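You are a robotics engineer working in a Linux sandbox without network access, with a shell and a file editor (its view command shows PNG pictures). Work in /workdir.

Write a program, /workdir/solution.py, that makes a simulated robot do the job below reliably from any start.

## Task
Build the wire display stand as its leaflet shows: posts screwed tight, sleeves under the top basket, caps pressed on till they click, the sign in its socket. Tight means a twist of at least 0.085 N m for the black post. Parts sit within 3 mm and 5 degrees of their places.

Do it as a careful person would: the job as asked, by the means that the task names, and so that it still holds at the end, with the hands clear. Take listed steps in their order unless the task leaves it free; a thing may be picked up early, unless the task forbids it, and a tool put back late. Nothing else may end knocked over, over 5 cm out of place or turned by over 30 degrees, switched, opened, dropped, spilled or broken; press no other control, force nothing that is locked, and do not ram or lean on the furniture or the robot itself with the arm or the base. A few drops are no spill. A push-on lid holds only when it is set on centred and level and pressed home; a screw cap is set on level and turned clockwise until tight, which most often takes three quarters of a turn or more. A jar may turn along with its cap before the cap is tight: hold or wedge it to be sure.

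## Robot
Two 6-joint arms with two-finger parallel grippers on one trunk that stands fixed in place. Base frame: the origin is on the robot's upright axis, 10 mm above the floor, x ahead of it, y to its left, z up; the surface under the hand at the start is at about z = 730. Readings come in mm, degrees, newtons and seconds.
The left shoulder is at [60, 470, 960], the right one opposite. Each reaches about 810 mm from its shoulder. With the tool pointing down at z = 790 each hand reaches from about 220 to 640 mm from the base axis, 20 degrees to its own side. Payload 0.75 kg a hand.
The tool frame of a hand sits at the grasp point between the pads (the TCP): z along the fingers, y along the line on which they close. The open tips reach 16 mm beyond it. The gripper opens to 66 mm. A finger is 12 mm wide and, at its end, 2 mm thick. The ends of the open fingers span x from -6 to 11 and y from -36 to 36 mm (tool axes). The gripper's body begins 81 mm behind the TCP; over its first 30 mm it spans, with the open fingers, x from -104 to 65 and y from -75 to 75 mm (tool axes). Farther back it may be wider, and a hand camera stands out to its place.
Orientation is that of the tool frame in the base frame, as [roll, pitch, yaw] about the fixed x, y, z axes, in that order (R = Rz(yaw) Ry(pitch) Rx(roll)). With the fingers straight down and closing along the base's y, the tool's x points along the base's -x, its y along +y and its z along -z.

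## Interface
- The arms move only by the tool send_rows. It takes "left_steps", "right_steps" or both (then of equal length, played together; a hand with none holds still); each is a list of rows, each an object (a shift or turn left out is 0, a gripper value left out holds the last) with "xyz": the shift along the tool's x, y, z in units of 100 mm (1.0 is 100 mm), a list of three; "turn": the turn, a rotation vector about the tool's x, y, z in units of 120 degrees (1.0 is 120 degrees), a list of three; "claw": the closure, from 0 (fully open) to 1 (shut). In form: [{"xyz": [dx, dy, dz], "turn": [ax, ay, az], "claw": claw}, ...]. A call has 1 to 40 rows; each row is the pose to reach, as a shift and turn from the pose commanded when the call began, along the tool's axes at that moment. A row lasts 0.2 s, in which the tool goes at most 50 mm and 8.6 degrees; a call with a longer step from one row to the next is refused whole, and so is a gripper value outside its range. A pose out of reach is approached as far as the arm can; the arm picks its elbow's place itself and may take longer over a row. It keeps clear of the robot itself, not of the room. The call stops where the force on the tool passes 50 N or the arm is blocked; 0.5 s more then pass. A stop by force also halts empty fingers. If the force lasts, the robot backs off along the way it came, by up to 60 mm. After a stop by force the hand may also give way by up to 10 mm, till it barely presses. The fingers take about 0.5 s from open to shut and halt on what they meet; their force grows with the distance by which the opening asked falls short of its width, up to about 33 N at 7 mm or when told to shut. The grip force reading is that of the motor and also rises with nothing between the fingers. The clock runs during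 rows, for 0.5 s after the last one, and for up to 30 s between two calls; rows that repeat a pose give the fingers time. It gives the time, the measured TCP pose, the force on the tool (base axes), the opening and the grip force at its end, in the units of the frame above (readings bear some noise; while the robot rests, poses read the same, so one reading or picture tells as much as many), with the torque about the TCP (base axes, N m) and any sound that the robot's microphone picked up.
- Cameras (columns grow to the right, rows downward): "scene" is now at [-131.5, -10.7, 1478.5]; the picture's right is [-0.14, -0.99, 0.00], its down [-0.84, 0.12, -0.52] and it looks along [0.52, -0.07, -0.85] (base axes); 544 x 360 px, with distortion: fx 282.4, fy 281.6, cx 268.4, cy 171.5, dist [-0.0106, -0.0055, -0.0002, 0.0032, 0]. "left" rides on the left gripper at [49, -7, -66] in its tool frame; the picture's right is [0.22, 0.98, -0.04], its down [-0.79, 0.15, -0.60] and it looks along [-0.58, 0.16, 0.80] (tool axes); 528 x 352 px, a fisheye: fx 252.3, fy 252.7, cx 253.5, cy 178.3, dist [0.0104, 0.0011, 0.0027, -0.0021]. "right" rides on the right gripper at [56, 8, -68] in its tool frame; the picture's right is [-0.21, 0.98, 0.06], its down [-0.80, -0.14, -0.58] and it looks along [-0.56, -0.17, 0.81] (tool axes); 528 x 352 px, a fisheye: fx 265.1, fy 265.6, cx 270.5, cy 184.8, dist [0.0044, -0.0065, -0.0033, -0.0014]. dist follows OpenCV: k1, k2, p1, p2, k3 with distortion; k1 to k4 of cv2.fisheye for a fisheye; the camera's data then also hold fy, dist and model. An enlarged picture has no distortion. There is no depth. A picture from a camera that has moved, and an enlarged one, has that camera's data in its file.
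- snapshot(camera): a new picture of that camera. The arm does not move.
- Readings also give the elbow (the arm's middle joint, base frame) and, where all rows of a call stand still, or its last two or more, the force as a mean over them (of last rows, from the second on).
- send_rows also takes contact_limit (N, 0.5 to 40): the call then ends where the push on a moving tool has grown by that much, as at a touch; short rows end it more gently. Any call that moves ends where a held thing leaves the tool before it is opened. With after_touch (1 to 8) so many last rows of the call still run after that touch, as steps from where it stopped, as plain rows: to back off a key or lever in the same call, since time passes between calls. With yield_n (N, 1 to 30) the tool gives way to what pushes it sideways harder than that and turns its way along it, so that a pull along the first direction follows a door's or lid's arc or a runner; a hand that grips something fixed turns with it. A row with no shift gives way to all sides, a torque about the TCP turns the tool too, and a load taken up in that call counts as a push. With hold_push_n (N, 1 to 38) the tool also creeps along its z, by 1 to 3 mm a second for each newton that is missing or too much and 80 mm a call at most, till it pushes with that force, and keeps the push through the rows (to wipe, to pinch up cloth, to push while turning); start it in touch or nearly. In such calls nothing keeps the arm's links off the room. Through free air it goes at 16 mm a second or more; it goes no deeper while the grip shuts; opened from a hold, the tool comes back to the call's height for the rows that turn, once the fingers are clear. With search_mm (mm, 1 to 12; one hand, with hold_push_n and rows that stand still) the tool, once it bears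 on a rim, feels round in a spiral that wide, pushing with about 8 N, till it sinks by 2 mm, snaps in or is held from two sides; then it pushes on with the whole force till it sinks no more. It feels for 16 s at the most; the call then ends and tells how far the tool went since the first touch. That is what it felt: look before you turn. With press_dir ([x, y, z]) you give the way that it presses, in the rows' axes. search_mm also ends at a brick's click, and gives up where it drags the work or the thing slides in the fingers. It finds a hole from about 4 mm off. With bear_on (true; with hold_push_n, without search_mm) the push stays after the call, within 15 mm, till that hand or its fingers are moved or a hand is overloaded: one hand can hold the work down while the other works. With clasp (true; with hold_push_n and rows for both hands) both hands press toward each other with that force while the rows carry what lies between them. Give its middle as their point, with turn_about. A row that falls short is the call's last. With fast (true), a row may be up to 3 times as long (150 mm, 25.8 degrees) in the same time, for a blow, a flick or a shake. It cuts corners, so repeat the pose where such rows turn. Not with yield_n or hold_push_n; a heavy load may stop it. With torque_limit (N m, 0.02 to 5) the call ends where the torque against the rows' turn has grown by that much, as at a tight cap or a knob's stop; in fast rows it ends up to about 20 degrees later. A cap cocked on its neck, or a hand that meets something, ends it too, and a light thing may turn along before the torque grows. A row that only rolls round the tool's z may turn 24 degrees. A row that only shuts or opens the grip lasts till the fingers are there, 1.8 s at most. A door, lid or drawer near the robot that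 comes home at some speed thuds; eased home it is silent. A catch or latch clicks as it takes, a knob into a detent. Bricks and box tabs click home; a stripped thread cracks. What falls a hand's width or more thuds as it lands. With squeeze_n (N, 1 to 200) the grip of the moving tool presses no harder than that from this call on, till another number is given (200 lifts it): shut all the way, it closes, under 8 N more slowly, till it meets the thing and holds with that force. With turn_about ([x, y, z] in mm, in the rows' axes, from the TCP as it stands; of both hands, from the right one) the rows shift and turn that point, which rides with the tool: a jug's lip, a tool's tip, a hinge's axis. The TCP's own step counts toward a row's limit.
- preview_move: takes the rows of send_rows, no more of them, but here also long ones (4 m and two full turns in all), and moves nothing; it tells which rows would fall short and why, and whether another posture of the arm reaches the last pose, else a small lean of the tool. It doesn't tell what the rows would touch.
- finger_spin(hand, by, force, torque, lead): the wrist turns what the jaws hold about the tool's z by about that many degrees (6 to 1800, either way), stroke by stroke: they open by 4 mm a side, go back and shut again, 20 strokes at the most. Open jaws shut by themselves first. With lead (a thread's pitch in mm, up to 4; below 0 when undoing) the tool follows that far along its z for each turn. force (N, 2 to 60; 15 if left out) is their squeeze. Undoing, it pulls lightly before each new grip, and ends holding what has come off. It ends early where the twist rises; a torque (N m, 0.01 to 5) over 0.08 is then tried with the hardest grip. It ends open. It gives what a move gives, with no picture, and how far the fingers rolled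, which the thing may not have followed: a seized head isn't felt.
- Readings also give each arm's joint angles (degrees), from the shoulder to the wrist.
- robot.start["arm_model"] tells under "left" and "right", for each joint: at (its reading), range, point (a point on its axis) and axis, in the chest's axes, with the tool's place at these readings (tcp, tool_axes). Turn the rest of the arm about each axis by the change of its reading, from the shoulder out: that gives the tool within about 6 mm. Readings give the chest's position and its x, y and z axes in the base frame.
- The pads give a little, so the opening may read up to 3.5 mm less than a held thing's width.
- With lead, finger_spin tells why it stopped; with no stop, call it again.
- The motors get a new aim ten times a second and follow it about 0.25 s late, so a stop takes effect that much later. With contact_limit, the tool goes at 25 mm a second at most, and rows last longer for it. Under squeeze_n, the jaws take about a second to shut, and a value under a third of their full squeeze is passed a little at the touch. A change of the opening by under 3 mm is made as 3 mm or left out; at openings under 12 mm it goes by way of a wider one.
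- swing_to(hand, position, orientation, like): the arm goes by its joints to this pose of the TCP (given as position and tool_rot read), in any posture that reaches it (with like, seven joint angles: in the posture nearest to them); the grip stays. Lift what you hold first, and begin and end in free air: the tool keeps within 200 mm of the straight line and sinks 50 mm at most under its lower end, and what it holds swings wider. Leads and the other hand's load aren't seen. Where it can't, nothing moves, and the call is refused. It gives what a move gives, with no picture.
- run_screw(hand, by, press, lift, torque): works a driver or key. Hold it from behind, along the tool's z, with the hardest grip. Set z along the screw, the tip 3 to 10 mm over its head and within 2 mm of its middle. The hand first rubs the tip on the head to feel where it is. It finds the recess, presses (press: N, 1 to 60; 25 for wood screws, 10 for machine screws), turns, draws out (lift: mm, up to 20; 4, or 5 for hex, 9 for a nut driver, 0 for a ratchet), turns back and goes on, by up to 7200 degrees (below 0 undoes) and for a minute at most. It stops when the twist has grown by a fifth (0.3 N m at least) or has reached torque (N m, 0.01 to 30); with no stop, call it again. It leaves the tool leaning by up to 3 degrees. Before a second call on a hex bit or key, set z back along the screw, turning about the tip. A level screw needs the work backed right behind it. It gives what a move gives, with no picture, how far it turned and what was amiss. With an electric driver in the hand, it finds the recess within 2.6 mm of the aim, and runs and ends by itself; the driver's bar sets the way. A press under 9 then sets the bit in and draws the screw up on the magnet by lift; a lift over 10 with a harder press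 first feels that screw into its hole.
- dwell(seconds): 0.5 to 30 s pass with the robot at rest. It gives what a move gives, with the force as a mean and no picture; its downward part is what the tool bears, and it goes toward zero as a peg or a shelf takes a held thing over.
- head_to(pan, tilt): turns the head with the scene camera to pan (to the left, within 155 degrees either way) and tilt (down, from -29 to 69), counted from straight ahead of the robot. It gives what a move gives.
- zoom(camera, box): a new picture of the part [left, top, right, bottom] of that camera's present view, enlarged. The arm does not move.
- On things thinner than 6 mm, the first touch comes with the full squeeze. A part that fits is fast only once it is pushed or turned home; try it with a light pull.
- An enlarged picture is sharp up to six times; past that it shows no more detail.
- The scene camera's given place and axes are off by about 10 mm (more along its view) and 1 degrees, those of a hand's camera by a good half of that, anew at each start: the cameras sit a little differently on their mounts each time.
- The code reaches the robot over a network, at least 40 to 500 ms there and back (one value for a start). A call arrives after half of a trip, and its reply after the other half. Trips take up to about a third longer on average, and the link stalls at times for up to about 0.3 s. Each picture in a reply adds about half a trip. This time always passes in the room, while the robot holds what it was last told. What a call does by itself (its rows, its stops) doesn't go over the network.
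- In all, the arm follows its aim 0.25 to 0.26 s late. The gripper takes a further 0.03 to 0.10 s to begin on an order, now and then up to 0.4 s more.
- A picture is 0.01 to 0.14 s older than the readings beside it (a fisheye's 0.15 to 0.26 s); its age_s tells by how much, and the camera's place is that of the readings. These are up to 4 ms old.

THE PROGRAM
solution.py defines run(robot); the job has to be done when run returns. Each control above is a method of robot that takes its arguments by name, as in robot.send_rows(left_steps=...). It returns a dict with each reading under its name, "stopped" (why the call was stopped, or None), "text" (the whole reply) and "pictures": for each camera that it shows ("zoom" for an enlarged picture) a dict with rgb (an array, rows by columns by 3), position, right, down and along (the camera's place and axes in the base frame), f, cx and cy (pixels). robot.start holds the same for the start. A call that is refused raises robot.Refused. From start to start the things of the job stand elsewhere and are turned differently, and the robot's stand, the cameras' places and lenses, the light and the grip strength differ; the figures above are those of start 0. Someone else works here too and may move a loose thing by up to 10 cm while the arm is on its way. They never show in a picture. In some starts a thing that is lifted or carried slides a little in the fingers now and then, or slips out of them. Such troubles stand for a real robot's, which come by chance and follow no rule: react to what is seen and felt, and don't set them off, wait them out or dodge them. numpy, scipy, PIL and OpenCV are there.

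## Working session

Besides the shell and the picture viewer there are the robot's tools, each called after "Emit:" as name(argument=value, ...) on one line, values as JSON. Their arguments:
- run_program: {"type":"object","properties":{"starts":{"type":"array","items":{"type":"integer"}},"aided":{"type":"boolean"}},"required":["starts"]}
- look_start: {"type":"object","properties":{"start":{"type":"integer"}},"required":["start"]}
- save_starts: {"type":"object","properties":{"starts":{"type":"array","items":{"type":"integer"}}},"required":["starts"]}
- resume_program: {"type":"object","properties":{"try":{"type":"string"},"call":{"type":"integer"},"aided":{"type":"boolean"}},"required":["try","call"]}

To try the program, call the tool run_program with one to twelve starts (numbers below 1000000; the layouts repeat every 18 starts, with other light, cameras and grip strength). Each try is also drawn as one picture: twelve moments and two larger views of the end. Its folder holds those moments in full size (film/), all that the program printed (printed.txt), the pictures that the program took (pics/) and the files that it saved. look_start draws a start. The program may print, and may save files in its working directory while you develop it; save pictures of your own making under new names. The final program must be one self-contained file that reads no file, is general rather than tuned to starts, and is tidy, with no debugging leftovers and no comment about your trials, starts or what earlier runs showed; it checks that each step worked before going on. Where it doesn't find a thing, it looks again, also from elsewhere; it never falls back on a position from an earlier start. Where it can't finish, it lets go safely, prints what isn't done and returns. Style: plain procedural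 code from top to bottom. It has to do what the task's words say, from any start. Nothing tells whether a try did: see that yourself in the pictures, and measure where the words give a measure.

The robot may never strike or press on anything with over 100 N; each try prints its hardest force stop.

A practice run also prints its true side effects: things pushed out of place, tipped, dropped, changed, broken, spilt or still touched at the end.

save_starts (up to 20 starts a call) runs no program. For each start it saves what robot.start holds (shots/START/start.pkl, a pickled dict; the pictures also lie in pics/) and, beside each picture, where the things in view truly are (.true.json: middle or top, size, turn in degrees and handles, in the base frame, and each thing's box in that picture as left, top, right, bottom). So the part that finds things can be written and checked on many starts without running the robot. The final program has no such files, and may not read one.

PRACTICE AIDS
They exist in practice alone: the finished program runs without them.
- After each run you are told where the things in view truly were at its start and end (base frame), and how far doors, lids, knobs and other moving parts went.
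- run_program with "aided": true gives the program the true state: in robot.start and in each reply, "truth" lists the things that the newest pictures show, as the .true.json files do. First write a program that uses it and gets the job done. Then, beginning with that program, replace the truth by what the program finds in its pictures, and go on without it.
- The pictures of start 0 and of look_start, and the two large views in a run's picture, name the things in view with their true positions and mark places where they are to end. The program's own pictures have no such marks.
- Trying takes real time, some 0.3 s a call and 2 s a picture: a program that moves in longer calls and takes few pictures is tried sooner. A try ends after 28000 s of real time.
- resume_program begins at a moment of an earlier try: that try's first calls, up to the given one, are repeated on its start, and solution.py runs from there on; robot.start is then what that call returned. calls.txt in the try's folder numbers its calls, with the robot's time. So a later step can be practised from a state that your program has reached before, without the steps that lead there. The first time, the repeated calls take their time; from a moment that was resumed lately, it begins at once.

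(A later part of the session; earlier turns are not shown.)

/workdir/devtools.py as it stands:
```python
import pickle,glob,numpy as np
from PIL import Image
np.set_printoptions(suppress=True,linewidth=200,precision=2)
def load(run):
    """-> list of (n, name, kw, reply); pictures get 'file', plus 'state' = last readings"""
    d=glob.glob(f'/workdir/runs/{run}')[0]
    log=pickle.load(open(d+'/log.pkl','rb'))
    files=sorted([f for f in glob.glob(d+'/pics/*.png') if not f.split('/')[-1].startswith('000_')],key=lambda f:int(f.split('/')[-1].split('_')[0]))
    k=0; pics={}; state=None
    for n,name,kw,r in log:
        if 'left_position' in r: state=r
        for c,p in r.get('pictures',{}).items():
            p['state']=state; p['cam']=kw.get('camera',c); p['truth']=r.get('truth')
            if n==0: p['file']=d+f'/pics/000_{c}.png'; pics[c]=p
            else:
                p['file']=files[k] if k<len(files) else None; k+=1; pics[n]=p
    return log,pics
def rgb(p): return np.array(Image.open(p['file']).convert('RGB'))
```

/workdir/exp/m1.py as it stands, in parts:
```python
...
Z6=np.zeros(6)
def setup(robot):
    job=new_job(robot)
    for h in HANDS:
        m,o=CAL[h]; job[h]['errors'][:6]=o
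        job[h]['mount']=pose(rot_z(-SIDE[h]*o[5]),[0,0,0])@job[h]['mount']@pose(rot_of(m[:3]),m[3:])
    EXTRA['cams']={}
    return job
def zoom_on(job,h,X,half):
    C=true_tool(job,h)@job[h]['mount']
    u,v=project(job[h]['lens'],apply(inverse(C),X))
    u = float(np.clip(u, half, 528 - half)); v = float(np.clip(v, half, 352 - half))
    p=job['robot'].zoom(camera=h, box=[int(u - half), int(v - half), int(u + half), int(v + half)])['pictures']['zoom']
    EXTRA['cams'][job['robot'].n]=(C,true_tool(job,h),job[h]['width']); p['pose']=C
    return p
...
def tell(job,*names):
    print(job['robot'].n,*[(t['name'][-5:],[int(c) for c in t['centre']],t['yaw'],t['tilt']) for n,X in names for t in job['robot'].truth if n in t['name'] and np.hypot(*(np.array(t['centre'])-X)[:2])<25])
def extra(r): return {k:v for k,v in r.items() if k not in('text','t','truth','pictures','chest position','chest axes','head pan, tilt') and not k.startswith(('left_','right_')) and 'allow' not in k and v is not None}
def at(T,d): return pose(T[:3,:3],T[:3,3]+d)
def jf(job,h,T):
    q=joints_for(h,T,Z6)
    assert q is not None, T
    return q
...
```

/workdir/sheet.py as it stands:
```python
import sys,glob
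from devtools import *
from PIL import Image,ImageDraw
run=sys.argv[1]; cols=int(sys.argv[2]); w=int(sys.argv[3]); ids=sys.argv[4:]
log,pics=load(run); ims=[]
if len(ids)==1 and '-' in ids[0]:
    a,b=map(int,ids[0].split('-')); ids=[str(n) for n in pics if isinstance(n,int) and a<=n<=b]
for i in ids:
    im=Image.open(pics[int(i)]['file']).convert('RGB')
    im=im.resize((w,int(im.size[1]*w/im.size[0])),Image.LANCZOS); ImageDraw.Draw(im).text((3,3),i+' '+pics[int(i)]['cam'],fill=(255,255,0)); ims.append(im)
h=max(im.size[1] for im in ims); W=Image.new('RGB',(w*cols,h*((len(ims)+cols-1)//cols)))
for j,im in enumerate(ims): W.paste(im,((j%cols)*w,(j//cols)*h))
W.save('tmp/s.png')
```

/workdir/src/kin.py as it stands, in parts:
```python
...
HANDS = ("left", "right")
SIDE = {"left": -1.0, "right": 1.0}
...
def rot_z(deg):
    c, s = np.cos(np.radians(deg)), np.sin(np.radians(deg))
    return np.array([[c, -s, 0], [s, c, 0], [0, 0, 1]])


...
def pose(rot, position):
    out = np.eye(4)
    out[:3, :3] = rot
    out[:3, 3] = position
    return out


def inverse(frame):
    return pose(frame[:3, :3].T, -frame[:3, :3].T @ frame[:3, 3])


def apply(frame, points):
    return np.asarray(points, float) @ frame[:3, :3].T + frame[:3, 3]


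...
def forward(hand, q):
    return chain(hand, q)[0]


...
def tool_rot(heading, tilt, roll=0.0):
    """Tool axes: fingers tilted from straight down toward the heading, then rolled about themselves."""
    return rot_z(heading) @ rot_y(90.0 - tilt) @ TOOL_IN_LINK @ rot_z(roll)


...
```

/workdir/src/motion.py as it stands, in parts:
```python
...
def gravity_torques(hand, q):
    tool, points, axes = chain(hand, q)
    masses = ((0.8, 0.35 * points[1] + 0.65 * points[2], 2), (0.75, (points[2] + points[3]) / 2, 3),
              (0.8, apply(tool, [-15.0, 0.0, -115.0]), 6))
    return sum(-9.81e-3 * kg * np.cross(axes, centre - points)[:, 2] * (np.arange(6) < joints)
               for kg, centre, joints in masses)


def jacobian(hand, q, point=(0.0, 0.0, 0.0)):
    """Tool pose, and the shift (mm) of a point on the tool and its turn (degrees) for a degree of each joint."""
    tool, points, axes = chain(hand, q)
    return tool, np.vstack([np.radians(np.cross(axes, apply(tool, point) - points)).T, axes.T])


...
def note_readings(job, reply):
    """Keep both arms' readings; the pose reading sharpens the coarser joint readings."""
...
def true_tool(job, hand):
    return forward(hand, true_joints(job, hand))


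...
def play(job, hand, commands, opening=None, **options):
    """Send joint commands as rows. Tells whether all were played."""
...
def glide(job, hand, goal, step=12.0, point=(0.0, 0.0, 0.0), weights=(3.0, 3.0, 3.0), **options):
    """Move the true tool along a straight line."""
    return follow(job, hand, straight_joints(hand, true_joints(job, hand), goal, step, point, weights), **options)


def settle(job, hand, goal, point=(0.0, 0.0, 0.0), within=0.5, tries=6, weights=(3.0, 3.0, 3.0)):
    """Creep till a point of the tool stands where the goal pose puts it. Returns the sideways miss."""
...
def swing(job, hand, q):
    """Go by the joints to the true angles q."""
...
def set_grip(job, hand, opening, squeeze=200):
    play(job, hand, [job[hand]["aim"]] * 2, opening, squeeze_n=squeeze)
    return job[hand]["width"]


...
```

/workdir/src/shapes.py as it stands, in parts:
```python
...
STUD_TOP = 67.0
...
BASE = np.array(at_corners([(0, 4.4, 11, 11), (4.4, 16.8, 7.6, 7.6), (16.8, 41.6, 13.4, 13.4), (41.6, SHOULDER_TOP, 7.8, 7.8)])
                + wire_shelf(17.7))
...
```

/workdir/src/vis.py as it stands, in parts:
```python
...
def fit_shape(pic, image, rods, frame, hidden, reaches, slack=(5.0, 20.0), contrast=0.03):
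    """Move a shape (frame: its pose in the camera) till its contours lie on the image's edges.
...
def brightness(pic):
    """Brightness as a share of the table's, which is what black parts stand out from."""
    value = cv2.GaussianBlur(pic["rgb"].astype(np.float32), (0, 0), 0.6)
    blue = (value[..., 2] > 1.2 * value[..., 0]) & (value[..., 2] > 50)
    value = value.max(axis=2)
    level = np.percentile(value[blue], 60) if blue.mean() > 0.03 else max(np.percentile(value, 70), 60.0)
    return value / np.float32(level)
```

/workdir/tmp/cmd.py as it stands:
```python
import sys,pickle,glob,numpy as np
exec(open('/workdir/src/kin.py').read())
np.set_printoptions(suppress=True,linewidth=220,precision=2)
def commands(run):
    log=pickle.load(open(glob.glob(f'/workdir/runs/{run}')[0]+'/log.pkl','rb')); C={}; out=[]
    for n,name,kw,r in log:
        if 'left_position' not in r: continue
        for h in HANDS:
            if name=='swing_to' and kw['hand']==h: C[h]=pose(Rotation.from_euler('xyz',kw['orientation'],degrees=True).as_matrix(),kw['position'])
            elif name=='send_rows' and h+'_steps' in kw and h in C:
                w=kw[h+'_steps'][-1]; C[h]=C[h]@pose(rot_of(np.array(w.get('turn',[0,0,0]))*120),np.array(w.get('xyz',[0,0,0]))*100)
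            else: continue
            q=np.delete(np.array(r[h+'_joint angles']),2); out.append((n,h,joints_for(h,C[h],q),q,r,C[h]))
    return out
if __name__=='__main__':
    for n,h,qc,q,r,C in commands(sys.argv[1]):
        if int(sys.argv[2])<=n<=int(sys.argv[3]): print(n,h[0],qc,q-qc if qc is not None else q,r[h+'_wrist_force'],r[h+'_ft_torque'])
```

```bash
cd /workdir && cat > tmp/k.py <<'E'
import sys; sys.path.insert(0,'/workdir/tmp')
from cmd_ import *
exec(open('/workdir/src/motion.py').read())
for runs in (['012_*','013_*','011_*','010_start0','007_start0'],['007_start6','010_start6'],['007_start1'],['007_start3']):
  rows=[]
  for run in runs:
    for n,h,qc,q,r,C in commands(run):
        if qc is None or np.abs(q-qc).max()>12 or abs(q[4])<15 or r.get('stopped') or any('out of reach' in k for k in r): continue
        tool,J=jacobian(h,q)
        tau=np.degrees(J[:3]).T@np.array(r[h+'_wrist_force'])/1000+J[3:].T@np.array(r[h+'_ft_torque'])
        rows.append((tau,q-qc,gravity_torques(h,q)))
  A=np.array(rows); print(runs,len(A))
  for j in range(6):
    X=np.c_[A[:,0,j],A[:,2,j],np.ones(len(A))]; y=A[:,1,j]; w=np.ones(len(A))
    for it in range(8):
        c=np.linalg.lstsq(X*w[:,None],y*w,rcond=None)[0]; e=y-X@c; s=1.5*np.median(abs(e)); w=1/np.sqrt(1+(e/s/2)**2)**2
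    print(' ',j,'deg/Nm, sag, c',np.round(c,3),'kp %.0f'%np.degrees(1/c[0]),'res %.2f'%s,'tau sd %.2f'%(1.5*np.median(abs(A[:,0,j]))))
E
mv tmp/cmd.py tmp/cmd_.py; python tmp/k.py
```

```text
['012_*', '013_*', '011_*', '010_start0', '007_start0'] 207
  0 deg/Nm, sag, c [0.05 0.   0.01] kp 1054 res 0.16 tau sd 0.28
  1 deg/Nm, sag, c [ 0.23 -0.04  1.2 ] kp 254 res 0.93 tau sd 1.38
  2 deg/Nm, sag, c [ 0.18 -0.07  0.67] kp 324 res 0.24 tau sd 3.41
  3 deg/Nm, sag, c [ 0.53  0.69 -0.02] kp 109 res 0.20 tau sd 0.13
  4 deg/Nm, sag, c [0.03 0.4  0.04] kp 2074 res 0.28 tau sd 2.28
  5 deg/Nm, sag, c [ 4.72 -4.26 -0.01] kp 12 res 0.29 tau sd 0.03
['007_start6', '010_start6'] 116
  0 deg/Nm, sag, c [-0.01  0.    0.02] kp -7772 res 0.16 tau sd 0.25
  1 deg/Nm, sag, c [-0.18  0.02  0.88] kp -320 res 0.84 tau sd 0.95
  2 deg/Nm, sag, c [ 0.17  0.4  -1.01] kp 346 res 0.23 tau sd 3.19
  3 deg/Nm, sag, c [ 0.31  1.12 -0.07] kp 184 res 0.17 tau sd 0.12
  4 deg/Nm, sag, c [ 0.03  1.64 -0.25] kp 2219 res 0.32 tau sd 2.15
  5 deg/Nm, sag, c [ 0.7  -7.79  0.  ] kp 82 res 0.21 tau sd 0.02
['007_start1'] 78
  0 deg/Nm, sag, c [-0.09  0.    0.08] kp -668 res 0.17 tau sd 0.34
  1 deg/Nm, sag, c [ 0.07 -0.11  1.29] kp 868 res 0.43 tau sd 0.56
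  2 deg/Nm, sag, c [ 0.19  0.39 -0.95] kp 298 res 0.17 tau sd 3.17
  3 deg/Nm, sag, c [-0.03  1.68 -0.01] kp -2053 res 0.14 tau sd 0.13
  4 deg/Nm, sag, c [-0.09  0.78 -0.07] kp -627 res 0.21 tau sd 2.11
  5 deg/Nm, sag, c [ 3.19 -2.98 -0.01] kp 18 res 0.25 tau sd 0.04
['007_start3'] 78
  0 deg/Nm, sag, c [0.15 0.   0.  ] kp 382 res 0.14 tau sd 0.26
  1 deg/Nm, sag, c [ 0.02 -0.11  1.28] kp 3467 res 0.41 tau sd 0.64
  2 deg/Nm, sag, c [ 0.19  0.41 -1.08] kp 309 res 0.17 tau sd 3.50
  3 deg/Nm, sag, c [ 0.28  1.23 -0.03] kp 203 res 0.16 tau sd 0.12
  4 deg/Nm, sag, c [-0.1   0.86 -0.06] kp -556 res 0.19 tau sd 2.02
  5 deg/Nm, sag, c [ 2.22 -2.4  -0.07] kp 26 res 0.32 tau sd 0.04
```

```bash
cd /workdir && python - <<'E'
s=open('exp/m1.py').read()
s=s.replace("def setup(robot):\n","def setup(robot):\n    if 'left' not in robot.start.get('pictures',{}): robot.start['pictures']={h:robot.snapshot(camera=h)['pictures'][h] for h in HANDS}\n")
open('exp/m1.py','w').write(s)
E
cat > exp/e8.py <<'E'

def run(robot):
    job=setup(robot); h='left'; sc=0.959
    B=pose(rot_z(-96),[429,112,730.3])
    swing(job,h,jf(job,h,pose(tool_rot(-32,0),[495,210,948])))
    stud=apply(B,[-110*sc,60*sc,STUD_TOP*sc]); tip=np.array([2.5,0,134.0])
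    R=tool_rot(-32,0)
    def over(dz,dx=0,dy=0): return pose(R,stud+[dx,dy,dz]-R@tip)
    p=zoom_on(job,h,stud+[-60,-50,-30],90)
    T,sh,cnt,_=fit_shape(p,brightness(p),BASE*sc,inverse(p['pose'])@B,np.zeros((528,528),np.uint8),[5,3,2,1.5,1.5]); B=p['pose']@T
    s2=apply(B,[-110*sc,60*sc,STUD_TOP*sc]); print('fit',round(sh,2),cnt,s2-stud); stud=s2
    def where(): return np.round(apply(true_tool(job,h),tip)-stud,1)
    def see(): zoom_on(job,'right',stud,25); zoom_on(job,h,stud,35)
    glide(job,h,over(6),3,tip)
    for k,(dx,dy) in enumerate([(0,0),(1.5,0),(-1.5,0),(0,1.5),(0,-1.5),(3,0),(-3,0),(0,3),(0,-3),(2,2),(-2,2),(2,-2),(-2,-2)]):
        n=robot.n; settle(job,h,over(3,dx,dy),tip); a=where(); n=robot.n-n
        if k==0: see()
        glide(job,h,over(-8,dx,dy),1.5,tip,learn=False); print(robot.n,n,dx,dy,a,where(),job[h]['force']); see()
        glide(job,h,over(8,dx,dy),3,tip,learn=False)
    tell(job,('post',stud),('base',B[:3,3]))
E
cat src/kin.py src/vis.py src/shapes.py src/motion.py exp/m1.py exp/e8.py src/devlog.py > solution.py
```

```text
(no output)
```

Emit:
resume_program(try="013_start0", call=45, aided=true)

```text
start 0: the program ran to its end; ended at 234 s after 122 calls; force stops 0; side effects: rack post is still touched; picture: runs/014_start0/film.png
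truly, at the start (base frame, mm): stand base middle [617.0, 105.0, 762.0], turned -95.0 degrees; top basket middle [435.0, 87.0, 742.0], turned -96.0 degrees; price sign middle [579.0, -163.0, 771.0], turned -92.0 degrees; tapered sleeve middle [393.0, -238.0, 743.0], turned 59.0 degrees; tapered sleeve middle [489.0, -248.0, 743.0], turned 120.0 degrees; tapered sleeve middle [657.0, -83.0, 743.0], turned -72.0 degrees; black post middle [475.0, 332.0, 806.0], turned 163.0 degrees; post cap middle [369.0, -109.0, 738.0], turned 70.0 degrees; black post middle [525.0, 315.0, 806.0], turned -45.0 degrees; post cap middle [382.0, -177.0, 738.0], turned 98.0 degrees; black post middle [575.0, 298.0, 806.0], turned -35.0 degrees; post cap middle [317.0, 27.0, 738.0], turned 90.0 degrees; black post middle [625.0, 280.0, 806.0], turned -4.0 degrees; post cap middle [490.0, -79.0, 738.0], turned 46.0 degrees; post holder middle [550.0, 306.0, 746.0], turned -109.0 degrees; cork parts board middle [500.0, -160.0, 739.0], turned -92.0 degrees
truly, at the end (base frame, mm): stand base middle [429.0, 115.0, 762.0], turned -96.0 degrees; top basket middle [609.0, 50.0, 754.0], turned -96.0 degrees; price sign middle [579.0, -163.0, 771.0], turned -92.0 degrees; tapered sleeve middle [393.0, -238.0, 743.0], turned 59.0 degrees; tapered sleeve middle [489.0, -248.0, 743.0], turned 120.0 degrees; tapered sleeve middle [663.0, -78.0, 743.0], turned -72.0 degrees; black post middle [486.0, 215.0, 876.0], turned 149.0 degrees; post cap middle [369.0, -109.0, 738.0], turned 70.0 degrees; black post middle [524.0, 315.0, 806.0], turned -45.0 degrees; post cap middle [382.0, -177.0, 738.0], turned 98.0 degrees; black post middle [574.0, 298.0, 806.0], turned -35.0 degrees; post cap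 middle [317.0, 27.0, 738.0], turned 90.0 degrees; black post middle [624.0, 280.0, 806.0], turned -4.0 degrees; post cap middle [490.0, -79.0, 738.0], turned 46.0 degrees; cork parts board middle [500.0, -160.0, 739.0], turned -92.0 degrees; post holder middle [549.0, 307.0, 746.0], turned -109.0 degrees
fit 0.96 1169 [-0.33  1.08 -0.08]
10 2 0 0 [-0.4 -0.   3.4] [ 2.1 -1.1 -2.5] [ 4.5 -2.7 15.7]
20 6 1.5 0 [1.9 0.3 2.7] [ 4.7  0.4 -2.4] [ 4.5 -2.3 14.5]
28 4 -1.5 0 [-1.3 -0.2  3.3] [ 4.3 -3.5  2.7] [ 7.4 -4.3 11.8]
36 4 0 1.5 [-0.2  1.3  3. ] [ 3.3 -0.3  2.9] [ 9.3 -5.5  6.8]
46 6 0 -1.5 [ 1.5 -1.1  2.9] [ 4.1 -3.1  3. ] [ 8.6 -4.5  8.1]
56 6 3 0 [4.5 0.5 5.4] [ 9.3 -3.9  2.7] [ 7.4 -3.6 16.8]
66 6 -3 0 [-3.7  0.4  2.3] [-1.2 -1.1 -6.8] [ 1.8 -0.6  3.6]
75 5 0 3 [0.5 3.1 3.3] [ 0.1  3.1 -8.5] [ 1.4 -1.4  2.4]
82 3 0 -3 [-0.1 -3.2  3. ] [ 0.4 -3.2 -9.6] [ 1.  -0.1  2.7]
92 6 2 2 [1.9 1.7 2.9] [ 1.4  2.1 -9.9] [ 3.1 -0.7  2.3]
102 6 -2 2 [-0.7  1.9  2.6] [ 0.8  1.2 -8.3] [ 1.8 -2.   2.8]
112 6 2 -2 [ 3.1 -1.9  2.9] [ 5.  -3.5 -6.3] [-0.9  1.3  9.3]
119 3 -2 -2 [-1.9 -2.4  2.3] [ 0.2 -3.9 -4.4] [10.8 -7.2 -1.1]
122 (' post', [486, 215, 876], 149.0, 9) (' base', [429, 115, 762], -96.0, 0)
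real 166 s, cpu 1 s, calls 122
```

```bash
cd /workdir && ls runs/014_start0/pics | head -8; python sheet.py '014_*' 8 200 8-122
```

```text
061_left.json
061_left.png
062_right.json
062_right.png
065_zoom.json
065_zoom.png
070_zoom.json
070_zoom.png
```

View /workdir/tmp/s.png

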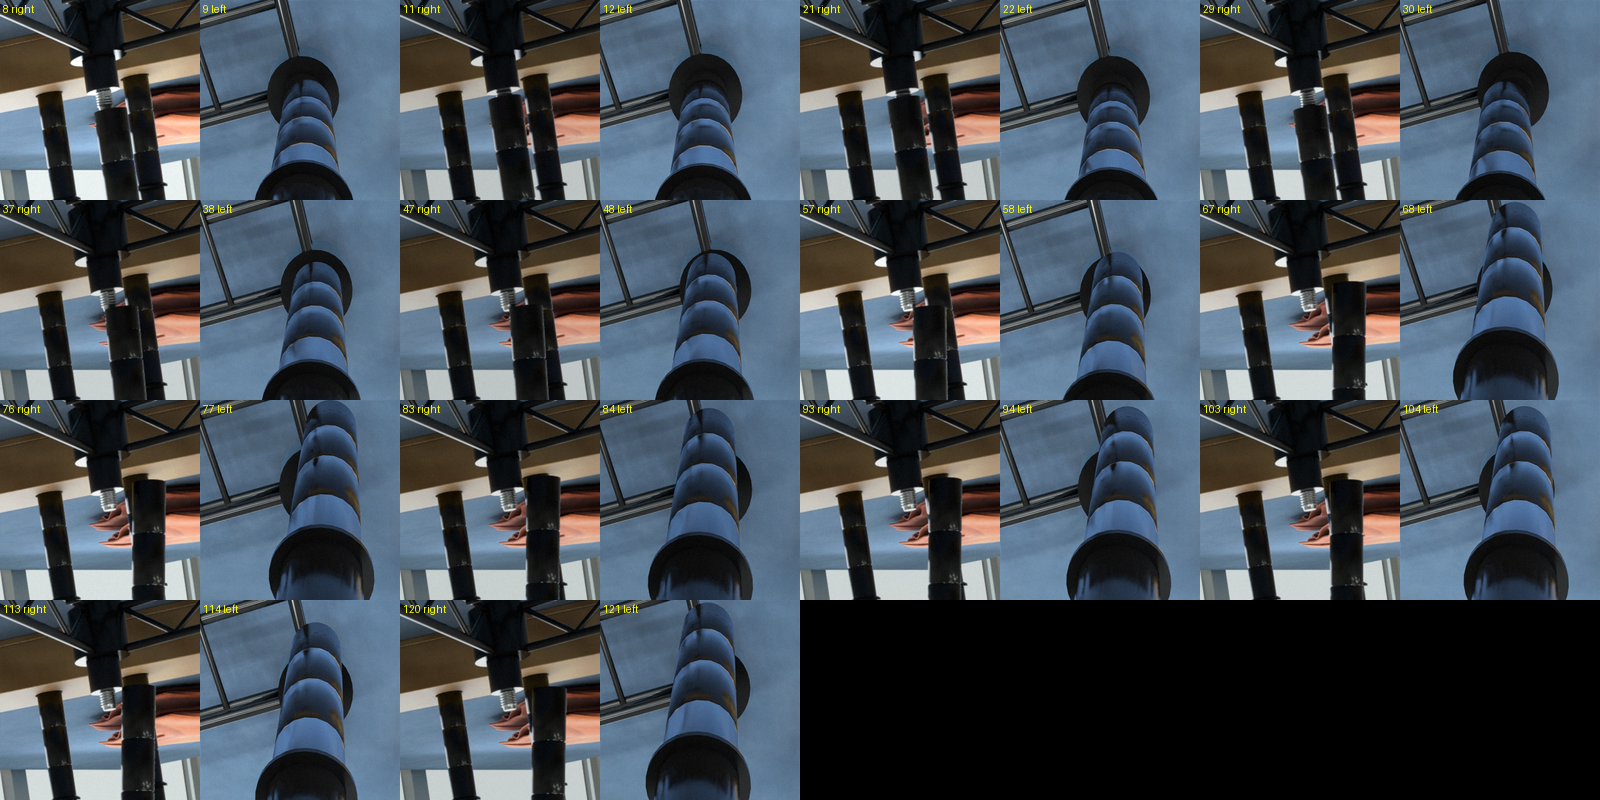

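```bash
cd /workdir
sed -n '44,58p' runs/014_start0/calls.txt | cut -c1-150
cat > exp/e9.py <<'E'

def run(robot):
    job=setup(robot); h='left'; sc=0.959
    B=pose(rot_z(-96),[429,112,730.3])
    stud=apply(B,[-110*sc,60*sc,STUD_TOP*sc])+[-0.33,1.08,0]; tip=np.array([2.5,0,137.0])
    R=tool_rot(-32,0)
    def over(dz,dx=0,dy=0): return pose(R,stud+[dx,dy,dz]-R@tip)
    def where(): return np.round(apply(true_tool(job,h),tip)-stud,1)
    def see(): zoom_on(job,'right',stud+[0,0,20],40); zoom_on(job,h,stud+[0,0,100],80); tell(job,('post',stud),('base',B[:3,3])); print('   ',where(),job[h]['force'],job[h]['torque'],job[h]['q'][5].round(),job[h]['width'])
    see()
    play(job,h,[job[h]['aim']-[0,0.6,0.4,0,0,0]]); see()
    set_grip(job,h,35); see()
    robot.dwell(seconds=2); see()
    for k in range(4):
        r=note_readings(job,robot.finger_spin(hand=h,by=540,force=15,torque=0.12,lead=1.25)); print(r['t'],extra(r)); see()
E
cat src/kin.py src/vis.py src/shapes.py src/motion.py exp/m1.py exp/e9.py src/devlog.py > solution.py
```

```text
44 88.0 s send_rows
45 89.3 s swing_to
46 89.7 s snapshot
47 90.2 s snapshot
48 91.5 s swing_to
49 91.8 s zoom
50 94.1 s send_rows
51 95.2 s send_rows
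52 96.2 s send_rows
53 96.6 s zoom
54 97.0 s zoom
55 99.8 s send_rows
56 100.1 s zoom
57 100.6 s zoom
58 102.6 s send_rows
```

Emit:
resume_program(try="014_start0", call=55, aided=true)

```text
start 0: the program ran to its end; ended at 341 s after 25 calls; force stops 0; side effects: the hand isn't clear of rack post; picture: runs/015_start0/film.png
truly, at the start (base frame, mm): stand base middle [617.0, 105.0, 762.0], turned -95.0 degrees; top basket middle [435.0, 87.0, 742.0], turned -96.0 degrees; price sign middle [579.0, -163.0, 771.0], turned -92.0 degrees; tapered sleeve middle [393.0, -238.0, 743.0], turned 59.0 degrees; tapered sleeve middle [489.0, -248.0, 743.0], turned 120.0 degrees; tapered sleeve middle [657.0, -83.0, 743.0], turned -72.0 degrees; black post middle [475.0, 332.0, 806.0], turned 163.0 degrees; post cap middle [369.0, -109.0, 738.0], turned 70.0 degrees; black post middle [525.0, 315.0, 806.0], turned -45.0 degrees; post cap middle [382.0, -177.0, 738.0], turned 98.0 degrees; black post middle [575.0, 298.0, 806.0], turned -35.0 degrees; post cap middle [317.0, 27.0, 738.0], turned 90.0 degrees; black post middle [625.0, 280.0, 806.0], turned -4.0 degrees; post cap middle [490.0, -79.0, 738.0], turned 46.0 degrees; post holder middle [550.0, 306.0, 746.0], turned -109.0 degrees; cork parts board middle [500.0, -160.0, 739.0], turned -92.0 degrees
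truly, at the end (base frame, mm): stand base middle [432.0, 115.0, 762.0], turned -96.0 degrees; top basket middle [609.0, 50.0, 754.0], turned -96.0 degrees; price sign middle [579.0, -163.0, 771.0], turned -92.0 degrees; tapered sleeve middle [393.0, -238.0, 743.0], turned 59.0 degrees; tapered sleeve middle [489.0, -248.0, 743.0], turned 120.0 degrees; tapered sleeve middle [663.0, -78.0, 743.0], turned -72.0 degrees; black post middle [501.0, 213.0, 858.0], turned -128.0 degrees; post cap middle [369.0, -109.0, 738.0], turned 70.0 degrees; black post middle [524.0, 315.0, 806.0], turned -45.0 degrees; post cap middle [382.0, -177.0, 738.0], turned 98.0 degrees; black post middle [574.0, 298.0, 806.0], turned -35.0 degrees; post cap middle [317.0, 27.0, 738.0], turned 90.0 degrees; black post middle [624.0, 280.0, 806.0], turned -4.0 degrees; post cap middle [490.0, -79.0, 738.0], turned 46.0 degrees; post holder middle [549.0, 307.0, 746.0], turned -109.0 degrees; cork parts board middle [500.0, -160.0, 739.0], turned -92.0 degrees
4 (' post', [497, 211, 862], 149.0, 0) (' base', [429, 112, 762], -96.0, 0)
    [ 2.4 -0.9 -5.7] [ 4.6 -2.6 14.3] [ 0.2   0.42 -0.03] -5.0 13.9
7 (' post', [498, 211, 862], 149.0, 0) (' base', [429, 112, 763], -96.0, 0)
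    [ 3.3 -1.4 -5.6] [ 4.5 -2.2 10.3] [0.08 0.46 0.02] -5.0 13.9
10 (' post', [497, 211, 862], 149.0, 0) (' base', [429, 112, 762], -96.0, 0)
    [ 3.8 -1.7 -5.8] [ 1.5 -0.1  1.8] [ 0.07  0.12 -0.03] -5.0 34.8
13 (' post', [497, 211, 862], 149.0, 0) (' base', [429, 112, 762], -96.0, 0)
    [ 3.8 -1.7 -5.8] [ 1.5 -0.1  1.8] [ 0.07  0.12 -0.03] -5.0 34.8
173.5 {'fingers rolled': 284.0, 'strokes': 4}
16 (' post', [500, 211, 861], -134.0, 0) (' base', [431, 113, 762], -97.0, 0)
    [  7.9   0.7 -12.8] [ 9.3 -4.9  1. ] [0.09 0.17 0.03] -153.0 65.8
244.7 {'fingers rolled': 342.0, 'strokes': 6}
19 (' post', [500, 212, 859], -113.0, 0) (' base', [431, 113, 762], -96.0, 0)
    [  6.9   1.8 -19.5] [-6.2  3.3 -0.4] [-0.1   0.    0.01] -152.0 44.2
319.1 {'stopped': 'the arm has no room for the strokes', 'fingers rolled': 369.0, 'strokes': 7}
22 (' post', [502, 212, 858], -119.0, 0) (' base', [432, 114, 762], -97.0, 0)
    [  9.    1.7 -15.6] [-4.1  3.2 -0.5] [-0.2  -0.23  0.01] -149.0 14.2
340.3 {'stopped': 'the twist at the wrist rose to the torque asked for', 'fingers rolled': 0.0, 'strokes': 2}
25 (' post', [501, 213, 858], -128.0, 0) (' base', [432, 115, 762], -96.0, 0)
    [  2.1   2.3 -14.2] [ 2.4 -1.1  0.2] [ 0.11  0.07 -0.03] 16.0 23.3
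real 168 s, cpu 0 s, calls 25
```

```bash
cd /workdir
cat > exp/e9.py <<'E'

def run(robot):
    job=setup(robot); h='left'; sc=0.959
    B=pose(rot_z(-96),[429,112,730.3])
    stud=apply(B,[-110*sc,60*sc,STUD_TOP*sc])+[-0.33,1.08,0]; tip=np.array([0,0,130.0])
    R=tool_rot(-32,0)
    def where(): return np.round(apply(true_tool(job,h),tip)-stud,1)
    def see():
        zoom_on(job,'right',stud+[0,0,20],60)
        print(robot.n,*[(t['centre'][2],t['yaw']) for t in robot.truth if t['name'] in('stand base','black post') and np.hypot(*(np.array(t['centre'])-[460,160,0])[:2])<90],where(),job[h]['torque'][2],job[h]['q'][5].round(),(job[h]['q']-job[h]['aim'])[5].round(1),job[h]['width'])
    def roll(to,step=23,**kw):
        arm=job[h]; d=SIDE[h]*(to-arm['aim'][5]); out=None
        for part in np.array_split(np.full(int(np.ceil(abs(d)/step)),1.0),int(np.ceil(abs(d)/step/40))):
            n=np.ceil(abs(d)/step)
            r=note_readings(job,robot.send_rows(left_steps=[{'turn':[0,0,d*(k+1)/n/120]} for k in range(len(part))],**kw))
            if r['stopped']: print('stop',r['stopped'][:60]); arm['aim'][5]=arm['q'][5]; return
        arm['aim']=arm['aim'].copy(); arm['aim'][5]=to
    G=pose(R,stud+[0,0,-5.5]-R@tip)
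    glide(job,h,at(G,[0,0,50]),8); q=jf(job,h,at(G,[0,0,50])); q[5]=150; swing(job,h,q); G=pose(forward(h,q)[:3,:3],G[:3,3])
    glide(job,h,G,5); print(settle(job,h,G)); see()
    for k in range(4):
        set_grip(job,h,0,6); see()
        for to in (50,-50,-150): roll(to); see()
        set_grip(job,h,26); roll(150); settle(job,h,G)
    set_grip(job,h,0,200); see()
    for k in range(12): roll(job[h]['aim'][5]-2,1); see()
E
cat src/kin.py src/vis.py src/shapes.py src/motion.py exp/m1.py exp/e9.py src/devlog.py > solution.py
```

```text
(no output)
```

Emit:
resume_program(try="015_start0", call=65, aided=true)

```text
start 0: the program ran to its end; ended at 223 s after 95 calls; force stops 0; side effects: rack post is still touched; picture: runs/016_start0/film.png
truly, at the start (base frame, mm): stand base middle [617.0, 105.0, 762.0], turned -95.0 degrees; top basket middle [435.0, 87.0, 742.0], turned -96.0 degrees; price sign middle [579.0, -163.0, 771.0], turned -92.0 degrees; tapered sleeve middle [393.0, -238.0, 743.0], turned 59.0 degrees; tapered sleeve middle [489.0, -248.0, 743.0], turned 120.0 degrees; tapered sleeve middle [657.0, -83.0, 743.0], turned -72.0 degrees; black post middle [475.0, 332.0, 806.0], turned 163.0 degrees; post cap middle [369.0, -109.0, 738.0], turned 70.0 degrees; black post middle [525.0, 315.0, 806.0], turned -45.0 degrees; post cap middle [382.0, -177.0, 738.0], turned 98.0 degrees; black post middle [575.0, 298.0, 806.0], turned -35.0 degrees; post cap middle [317.0, 27.0, 738.0], turned 90.0 degrees; black post middle [625.0, 280.0, 806.0], turned -4.0 degrees; post cap middle [490.0, -79.0, 738.0], turned 46.0 degrees; post holder middle [550.0, 306.0, 746.0], turned -109.0 degrees; cork parts board middle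 [500.0, -160.0, 739.0], turned -92.0 degrees
truly, at the end (base frame, mm): stand base middle [466.0, 95.0, 767.0], turned -80.0 degrees; top basket middle [618.0, 51.0, 754.0], turned -93.0 degrees; price sign middle [579.0, -163.0, 771.0], turned -92.0 degrees; tapered sleeve middle [393.0, -238.0, 743.0], turned 59.0 degrees; tapered sleeve middle [489.0, -248.0, 743.0], turned 120.0 degrees; tapered sleeve middle [677.0, -73.0, 743.0], turned -70.0 degrees; black post middle [511.0, 211.0, 859.0], turned -104.0 degrees; post cap middle [369.0, -109.0, 738.0], turned 70.0 degrees; black post middle [524.0, 315.0, 806.0], turned -45.0 degrees; post cap middle [382.0, -177.0, 738.0], turned 98.0 degrees; black post middle [574.0, 298.0, 806.0], turned -35.0 degrees; post cap middle [317.0, 27.0, 738.0], turned 90.0 degrees; black post middle [624.0, 280.0, 806.0], turned -4.0 degrees; post cap middle [490.0, -79.0, 738.0], turned 46.0 degrees; post holder middle [549.0, 307.0, 746.0], turned -109.0 degrees; cork parts board middle [500.0, -160.0, 739.0], turned -92.0 degrees
0.3557072624637684
9 (762.0, -96.0) (862.0, 149.0) [-0.1 -0.5 -4.6] -0.03 146.0 -0.0 34.8
11 (762.0, -96.0) (862.0, 149.0) [ 1.9 -0.8 -5.1] -0.02 146.0 -0.0 14.6
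13 (762.0, -96.0) (861.0, 54.0) [ 1.2 -0.8 -5.4] 0.03 51.0 0.6 14.6
15 (762.0, -96.0) (861.0, -46.0) [ 1.5  0.5 -5.8] -0.01 -50.0 0.5 14.6
17 (763.0, -96.0) (861.0, -146.0) [ 1.2  0.3 -5.9] 0.0 -150.0 0.4 14.6
27 (762.0, -96.0) (861.0, -146.0) [-0.1  0.9 -5.4] 0.01 147.0 0.1 14.6
29 (762.0, -95.0) (860.0, 118.0) [-1.1  1.8 -5.4] 0.03 50.0 0.4 14.6
31 (762.0, -95.0) (860.0, 18.0) [-1.6  1.7 -5.7] 0.06 -49.0 0.7 14.6
33 (762.0, -95.0) (860.0, -82.0) [-1.6  1.7 -5.9] 0.01 -150.0 0.4 14.6
42 (762.0, -95.0) (860.0, -81.0) [-0.3  1.  -5.7] 0.02 146.0 0.2 14.6
44 (762.0, -96.0) (859.0, -177.0) [-0.2 -0.3 -6. ] 0.02 51.0 0.6 14.6
46 (762.0, -96.0) (859.0, 84.0) [ 0.2  2.5 -6.3] 0.03 -50.0 0.4 14.6
48 (763.0, -96.0) (859.0, -16.0) [ 0.1  2.6 -6.4] 0.04 -150.0 0.4 14.6
55 (762.0, -96.0) (859.0, -16.0) [ 0.6  0.3 -5.9] 0.0 147.0 0.2 14.9
57 (762.0, -96.0) (858.0, -109.0) [-0.2 -0.4 -6. ] 0.04 51.0 0.6 14.9
stop stopped in row 5 (left hand): the held thing left the tool; 
59 (762.0, -98.0) (858.0, -121.0) [ 4.7  5.9 -6.2] 0.0 -41.0 0.0 11.3
stop stopped in row 4 (left hand): the held thing left the tool; 
61 (762.0, -95.0) (858.0, -118.0) [10.  14.5 -5.5] -0.02 -112.0 0.0 0.0
71 (776.0, -79.0) (859.0, -102.0) [ 0.2  1.2 -5.9] -0.03 146.0 -0.0 0.0
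73 (776.0, -79.0) (859.0, -103.0) [ 0.2  1.1 -6. ] 0.06 145.0 0.6 0.0
75 (767.0, -80.0) (859.0, -103.0) [-0.5 -0.8 -6.8] -0.03 142.0 0.2 0.0
77 (767.0, -80.0) (859.0, -103.0) [-0.1 -0.9 -6.8] 0.01 141.0 0.5 0.0
79 (766.0, -80.0) (859.0, -103.0) [-1.2 -0.8 -6.8] -0.05 138.0 0.2 0.0
81 (766.0, -80.0) (859.0, -104.0) [-0.6 -0.6 -6.8] 0.01 137.0 0.4 0.0
83 (767.0, -80.0) (859.0, -104.0) [ 1.  -0.1 -7. ] 0.04 134.0 -0.1 0.0
85 (767.0, -80.0) (859.0, -104.0) [ 0.9  0.8 -7.1] -0.02 132.0 -0.1 0.0
87 (767.0, -80.0) (859.0, -104.0) [ 0.7  1.1 -7.1] -0.04 130.0 0.1 0.0
89 (767.0, -80.0) (859.0, -104.0) [ 2.1  1.6 -7.3] -0.01 128.0 0.1 0.0
91 (767.0, -80.0) (859.0, -104.0) [ 0.9  2.4 -7.1] -0.03 126.0 -0.0 0.0
93 (767.0, -80.0) (859.0, -104.0) [ 1.9  2.3 -8. ] -0.02 125.0 0.4 0.0
95 (767.0, -80.0) (859.0, -104.0) [ 1.3  2.9 -7.8] -0.04 122.0 0.1 0.0
real 135 s, cpu 1 s, calls 95
```

```bash
cd /workdir
for d in runs/007_* runs/010_*; do echo $d $(stat -c %y $d/printed.txt | cut -c12-19) $(tail -1 $d/printed.txt); done
python - <<'E'
s=open('exp/e9.py').read()
i=s.index("    G=pose(R,stud")
s=s[:i]+'''    set_grip(job,h,0,200); see()
    roll(-100,6,torque_limit=0.08); see()
    r=note_readings(job,robot.dwell(seconds=1)); see()
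    for k in range(8): roll(job[h]['aim'][5]-1,1); see()
    roll(job[h]['aim'][5]-10,1,torque_limit=0.1); see()
    roll(job[h]['aim'][5]-10,1); see()
    set_grip(job,h,26); see()
    set_grip(job,h,0); see()
    roll(job[h]['aim'][5]-20,1,torque_limit=0.12); see()
'''
open('exp/e9.py','w').write(s)
E
cat src/kin.py src/vis.py src/shapes.py src/motion.py exp/m1.py exp/e9.py src/devlog.py > solution.py
```

```text
runs/007_start0 22:13:36 real 241 s, cpu 2 s, calls 226
runs/007_start1 22:13:16 real 221 s, cpu 2 s, calls 226
runs/007_start3 22:13:03 real 208 s, cpu 2 s, calls 226
runs/007_start6 22:13:13 real 214 s, cpu 2 s, calls 226
runs/010_start0 22:24:16 real 76 s, cpu 0 s, calls 92
runs/010_start6 22:24:06 real 62 s, cpu 0 s, calls 92
```

Emit:
resume_program(try="016_start0", call=118, aided=true)

```text
start 0: the program ran to its end; ended at 217 s after 34 calls; force stops 0; side effects: rack post is still touched; picture: runs/017_start0/film.png
truly, at the start (base frame, mm): stand base middle [617.0, 105.0, 762.0], turned -95.0 degrees; top basket middle [435.0, 87.0, 742.0], turned -96.0 degrees; price sign middle [579.0, -163.0, 771.0], turned -92.0 degrees; tapered sleeve middle [393.0, -238.0, 743.0], turned 59.0 degrees; tapered sleeve middle [489.0, -248.0, 743.0], turned 120.0 degrees; tapered sleeve middle [657.0, -83.0, 743.0], turned -72.0 degrees; black post middle [475.0, 332.0, 806.0], turned 163.0 degrees; post cap middle [369.0, -109.0, 738.0], turned 70.0 degrees; black post middle [525.0, 315.0, 806.0], turned -45.0 degrees; post cap middle [382.0, -177.0, 738.0], turned 98.0 degrees; black post middle [575.0, 298.0, 806.0], turned -35.0 degrees; post cap middle [317.0, 27.0, 738.0], turned 90.0 degrees; black post middle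 [625.0, 280.0, 806.0], turned -4.0 degrees; post cap middle [490.0, -79.0, 738.0], turned 46.0 degrees; post holder middle [550.0, 306.0, 746.0], turned -109.0 degrees; cork parts board middle [500.0, -160.0, 739.0], turned -92.0 degrees
truly, at the end (base frame, mm): stand base middle [425.0, 116.0, 762.0], turned -100.0 degrees; top basket middle [609.0, 50.0, 754.0], turned -96.0 degrees; price sign middle [579.0, -163.0, 771.0], turned -92.0 degrees; tapered sleeve middle [393.0, -238.0, 743.0], turned 59.0 degrees; tapered sleeve middle [489.0, -248.0, 743.0], turned 120.0 degrees; tapered sleeve middle [663.0, -78.0, 743.0], turned -72.0 degrees; black post middle [500.0, 210.0, 858.0], turned -132.0 degrees; post cap middle [369.0, -109.0, 738.0], turned 70.0 degrees; black post middle [524.0, 315.0, 806.0], turned -45.0 degrees; post cap middle [382.0, -177.0, 738.0], turned 98.0 degrees; black post middle [574.0, 298.0, 806.0], turned -35.0 degrees; post cap middle [317.0, 27.0, 738.0], turned 90.0 degrees; black post middle [624.0, 280.0, 806.0], turned -4.0 degrees; post cap middle [490.0, -79.0, 738.0], turned 46.0 degrees; post holder middle [549.0, 307.0, 746.0], turned -109.0 degrees; cork parts board middle [500.0, -160.0, 739.0], turned -92.0 degrees
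4 (762.0, -96.0) (859.0, -16.0) [ 0.5  0.5 -5.7] 0.0 147.0 0.0 13.9
stop stopped in row 19 (left hand): the torque grew by the amount
6 (762.0, -97.0) (858.0, -124.0) [ 1.9 -0.3 -6. ] -0.18 39.0 0.0 13.9
8 (762.0, -97.0) (858.0, -124.0) [ 1.8 -0.4 -6. ] -0.13 39.0 0.2 13.9
10 (762.0, -97.0) (858.0, -124.0) [ 1.7 -0.4 -6. ] -0.02 39.0 1.1 13.9
12 (762.0, -97.0) (858.0, -124.0) [ 1.7 -0.4 -6. ] 0.16 39.0 2.2 13.9
14 (762.0, -97.0) (858.0, -125.0) [ 1.7 -0.4 -6. ] 0.15 38.0 2.0 13.9
16 (762.0, -97.0) (858.0, -126.0) [ 1.7 -0.4 -6. ] 0.14 37.0 2.4 13.9
18 (762.0, -97.0) (858.0, -127.0) [ 1.5 -0.2 -6. ] 0.15 36.0 2.2 13.9
20 (762.0, -97.0) (858.0, -128.0) [ 1.6 -0.2 -6. ] 0.12 35.0 1.9 13.9
22 (762.0, -97.0) (858.0, -129.0) [ 1.5 -0.3 -6. ] 0.25 35.0 2.5 13.9
24 (763.0, -97.0) (858.0, -129.0) [ 1.1 -0.2 -5.8] 0.31 34.0 2.9 13.9
26 (762.0, -97.0) (858.0, -129.0) [ 2.5 -1.2 -6.1] 0.23 24.0 2.6 13.9
28 (762.0, -100.0) (858.0, -132.0) [ 1.9 -0.7 -6.1] 0.29 14.0 2.7 13.9
30 (762.0, -100.0) (858.0, -132.0) [ 1.8 -0.3 -6.1] 0.06 12.0 1.4 25.9
32 (762.0, -100.0) (858.0, -132.0) [ 1.8 -0.4 -6.1] 0.07 12.0 1.2 13.9
stop stopped in row 4 (left hand): the torque grew by the amount 
34 (762.0, -100.0) (858.0, -132.0) [ 1.7 -0.4 -6.1] -0.05 12.0 0.0 13.9
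real 53 s, cpu 0 s, calls 34
```

```bash
cd /workdir
python tmp/cmd_.py '014_*' 1 122 | awk -F'[' '{print $1,"["$2,"["$3,"["$4}' | cut -c1-125 | sed -n '1,4p;38,80p'
```

```text
3 l  [30.62 31.84 63.38  0.03 84.39 -4.93]  [0.08 0.56 0.62 0.17 0.31 0.13]  [-10.6, 5.2, -2.9] 
5 l  [30.32 32.98 64.9   0.21 82.06 -5.23]  [ 0.18  0.42 -0.1  -0.01  0.34  0.13]  [1.2, -1.9, 2.9] 
6 l  [30.7  33.34 63.87  0.18 82.33 -5.07]  [-0.    0.36  0.93 -0.08  0.07  0.17]  [-5.4, 3.9, -0.8] 
7 l  [30.35 33.43 63.8   0.12 82.37 -4.86]  [ 0.25  0.27  1.   -0.02  0.03 -0.14]  [-6.2, 4.0, -0.9] 
53 l  [30.64 34.02 62.65  0.2  82.83 -5.48]  [-0.34  0.48  0.95 -0.    0.17 -0.02]  [-11.2, 6.9, -1.0] 
54 l  [30.68 32.24 62.59  0.2  82.92 -5.48]  [-0.18  2.36  0.71 -0.    0.18 -0.12]  [0.7, -1.4, -4.2] 
55 l  [30.12 32.25 63.44  0.23 83.01 -5.55]  [ 0.08  2.05 -0.04 -0.03 -0.01 -0.25]  [8.6, -4.6, -1.5] 
56 l  [30.59 34.04 65.73  0.21 80.16 -5.  ]  [-0.19 -0.34 -0.73 -0.11  0.34 -0.5 ]  [7.4, -3.6, 16.8] 
59 l  [30.21 33.43 62.88  0.39 83.35 -5.  ]  [ 0.09  0.27  1.22 -0.09 -0.55  0.  ]  [-10.6, 4.8, -2.1] 
60 l  [30.85 33.36 64.77  0.33 82.76 -5.01]  [-0.15  0.44  0.23 -0.03  0.04  0.01]  [2.1, -0.7, 2.9] 
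61 l  [30.71 30.77 66.17  0.03 81.17 -4.66]  [-0.01  2.13 -0.07 -0.03  0.33 -0.34]  [11.1, -6.6, 0.4] 
62 l  [31.05 30.74 66.26 -0.03 81.45 -5.01]  [-0.15  1.76  0.54 -0.07 -0.25  0.01]  [11.7, -7.5, 0.5] 
63 l  [30.7  32.31 65.74 -0.06 81.14 -4.99]  [ 0.    0.19  1.16  0.06  0.06 -0.21]  [-7.1, 4.2, -1.2] 
64 l  [30.98 32.4  65.65  0.03 81.11 -5.19]  [-0.18  0.2   1.15 -0.03  0.09 -0.01]  [-8.9, 5.5, -2.2] 
65 l  [31.   32.43 65.55  0.03 81.13 -5.17]  [-0.2   0.27  1.25 -0.03  0.07 -0.03]  [-8.3, 5.3, -0.9] 
66 l  [30.6  33.06 67.28  0.39 79.32 -4.66]  [ 0.2   0.44 -0.08 -0.39  0.48 -0.14]  [1.8, -0.6, 3.6] 
69 l  [30.6  30.78 64.51  0.39 82.5  -4.86]  [ 0.2   1.92  1.29 -0.29 -0.7   0.06]  [1.3, -0.6, -4.8] 
70 l  [30.22 32.95 64.57  0.09 81.73 -4.77]  [ 0.18  0.25  1.13  0.01  0.07 -0.13]  [-6.9, 3.7, -0.3] 
71 l  [30.18 32.13 65.35  0.07 81.72 -4.87]  [ 0.22  1.07  0.35  0.03  0.08 -0.03]  [1.8, -0.8, 0.9] 
72 l  [30.15 32.13 65.41  0.07 81.71 -4.88]  [ 0.25  1.07  0.29  0.03  0.09 -0.02]  [3.5, -2.7, 1.6] 
73 l  [30.12 32.13 65.46  0.07 81.71 -4.88]  [ 0.18  1.07  0.24  0.03 -0.01 -0.02]  [5.3, -3.9, 1.7] 
74 l  [30.47 31.26 65.56  0.08 81.65 -4.87]  [-0.17  1.94  0.14  0.02  0.15 -0.03]  [3.5, -1.7, -2.0] 
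75 l  [30.24 33.29 67.11  0.39 79.49 -5.52]  [ 0.06  0.31  0.19 -0.29  0.31  0.22]  [1.4, -1.4, 2.4] 
78 l  [30.24 30.99 64.22  0.39 82.67 -5.32]  [ 0.06  1.91  1.18 -0.29 -0.37  0.02]  [0.3, 0.4, -5.3] 
79 l  [31.05 33.63 63.51  0.12 82.24 -5.28]  [ 0.05  0.27  0.79  0.08  0.16 -0.12]  [-9.6, 4.9, -3.2] 
80 l  [30.6  31.85 64.6   0.39 81.8  -4.54]  [ 0.2   2.05 -0.3  -0.09  0.5  -0.36]  [9.7, -5.4, -1.0] 
81 l  [30.53 31.87 64.67  0.29 82.17 -4.87]  [ 0.17  2.03 -0.17  0.01  0.13  0.07]  [12.0, -6.8, -0.5] 
82 l  [30.72 33.91 66.27  0.21 79.89 -4.74]  [-0.02  0.49 -0.17  0.09  0.31 -0.16]  [1.0, -0.1, 2.7] 
85 l  [30.72 31.57 63.29  0.03 83.14 -4.54]  [-0.12  2.13  0.81 -0.03 -0.14 -0.06]  [0.0, 0.1, -5.6] 
86 l  [30.1  33.99 63.08  0.03 82.9  -4.54]  [-0.    0.61  0.62 -0.03  0.1  -0.16]  [-9.5, 6.3, -2.5] 
87 l  [30.29 31.53 65.19  0.39 81.6  -5.53]  [-0.19  2.47 -0.69 -0.09  0.6   0.13]  [13.3, -7.5, 1.0] 
88 l  [30.28 31.4  65.27  0.32 82.01 -5.38]  [-0.18  2.3  -0.27 -0.02  0.09 -0.12]  [12.2, -6.5, 0.1] 
89 l  [30.3  31.29 64.32  0.32 81.88 -5.47]  [-0.2   2.41  0.38  0.08  0.22 -0.33]  [1.1, -0.6, -5.1] 
90 l  [30.14 31.25 65.37  0.38 81.88 -5.78]  [0.06 2.15 0.03 0.02 0.02 0.08]  [12.1, -7.7, 0.7] 
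91 l  [29.98 33.02 64.6   0.44 81.72 -5.66]  [ 0.02  0.38  0.9   0.06 -0.12 -0.24]  [-5.2, 4.3, -0.5] 
92 l  [30.39 33.62 66.52  0.03 79.65 -5.14]  [-0.19  0.38  0.38  0.27  0.15 -0.56]  [3.1, -0.7, 2.3] 
95 l  [30.26 31.23 63.65  0.03 82.97 -5.14]  [-0.16  1.97  0.95  0.17 -0.27 -0.46]  [-0.1, 0.2, -5.3] 
96 l  [30.63 33.24 65.04  0.19 82.49 -5.6 ]  [-0.23  0.06  0.16  0.01  0.11 -0.  ]  [1.1, -0.7, 3.0] 
97 l  [30.67 33.38 64.25  0.2  82.4  -5.58]  [-0.17  0.42  0.95 -0.1   0.2  -0.02]  [-9.9, 5.7, -2.1] 
98 l  [30.39 31.44 64.19  0.15 82.4  -5.54]  [ 0.11  2.06  0.91 -0.05  0.   -0.06]  [4.3, -1.8, -3.1] 
99 l  [30.37 31.36 65.2   0.13 82.18 -5.55]  [ 0.13  1.94  0.3  -0.03 -0.08 -0.05]  [12.9, -8.1, 0.8] 
100 l  [30.33 32.15 65.43  0.13 81.91 -5.54]  [ 0.17  1.05  0.37  0.07 -0.01 -0.16]  [4.1, -2.6, 1.2] 
101 l  [30.28 31.13 65.61  0.21 81.67 -5.68]  [ 0.02  2.07  0.29 -0.01  0.03 -0.22]  [11.5, -6.3, 0.4] 
102 l  [30.46 32.99 67.48  0.21 79.09 -4.91]  [-0.16  0.21  0.52 -0.01 -0.09 -0.39]  [1.8, -2.0, 2.8] 
105 l  [30.59 30.62 64.81  0.21 82.41 -4.91]  [-0.19  1.98  0.79 -0.01 -0.01 -0.29]  [-1.4, 0.4, -4.3] 
106 l  [30.74 33.8  63.26  0.24 82.21 -5.16]  [-0.34  0.3   1.14  0.06  0.09 -0.24]  [-9.4, 5.9, -1.0] 
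107 l  [30.79 31.97 64.06  0.29 82.05 -5.36]  [-0.29  2.13  0.24  0.01  0.05 -0.14]  [10.8, -5.3, -0.6] 
```

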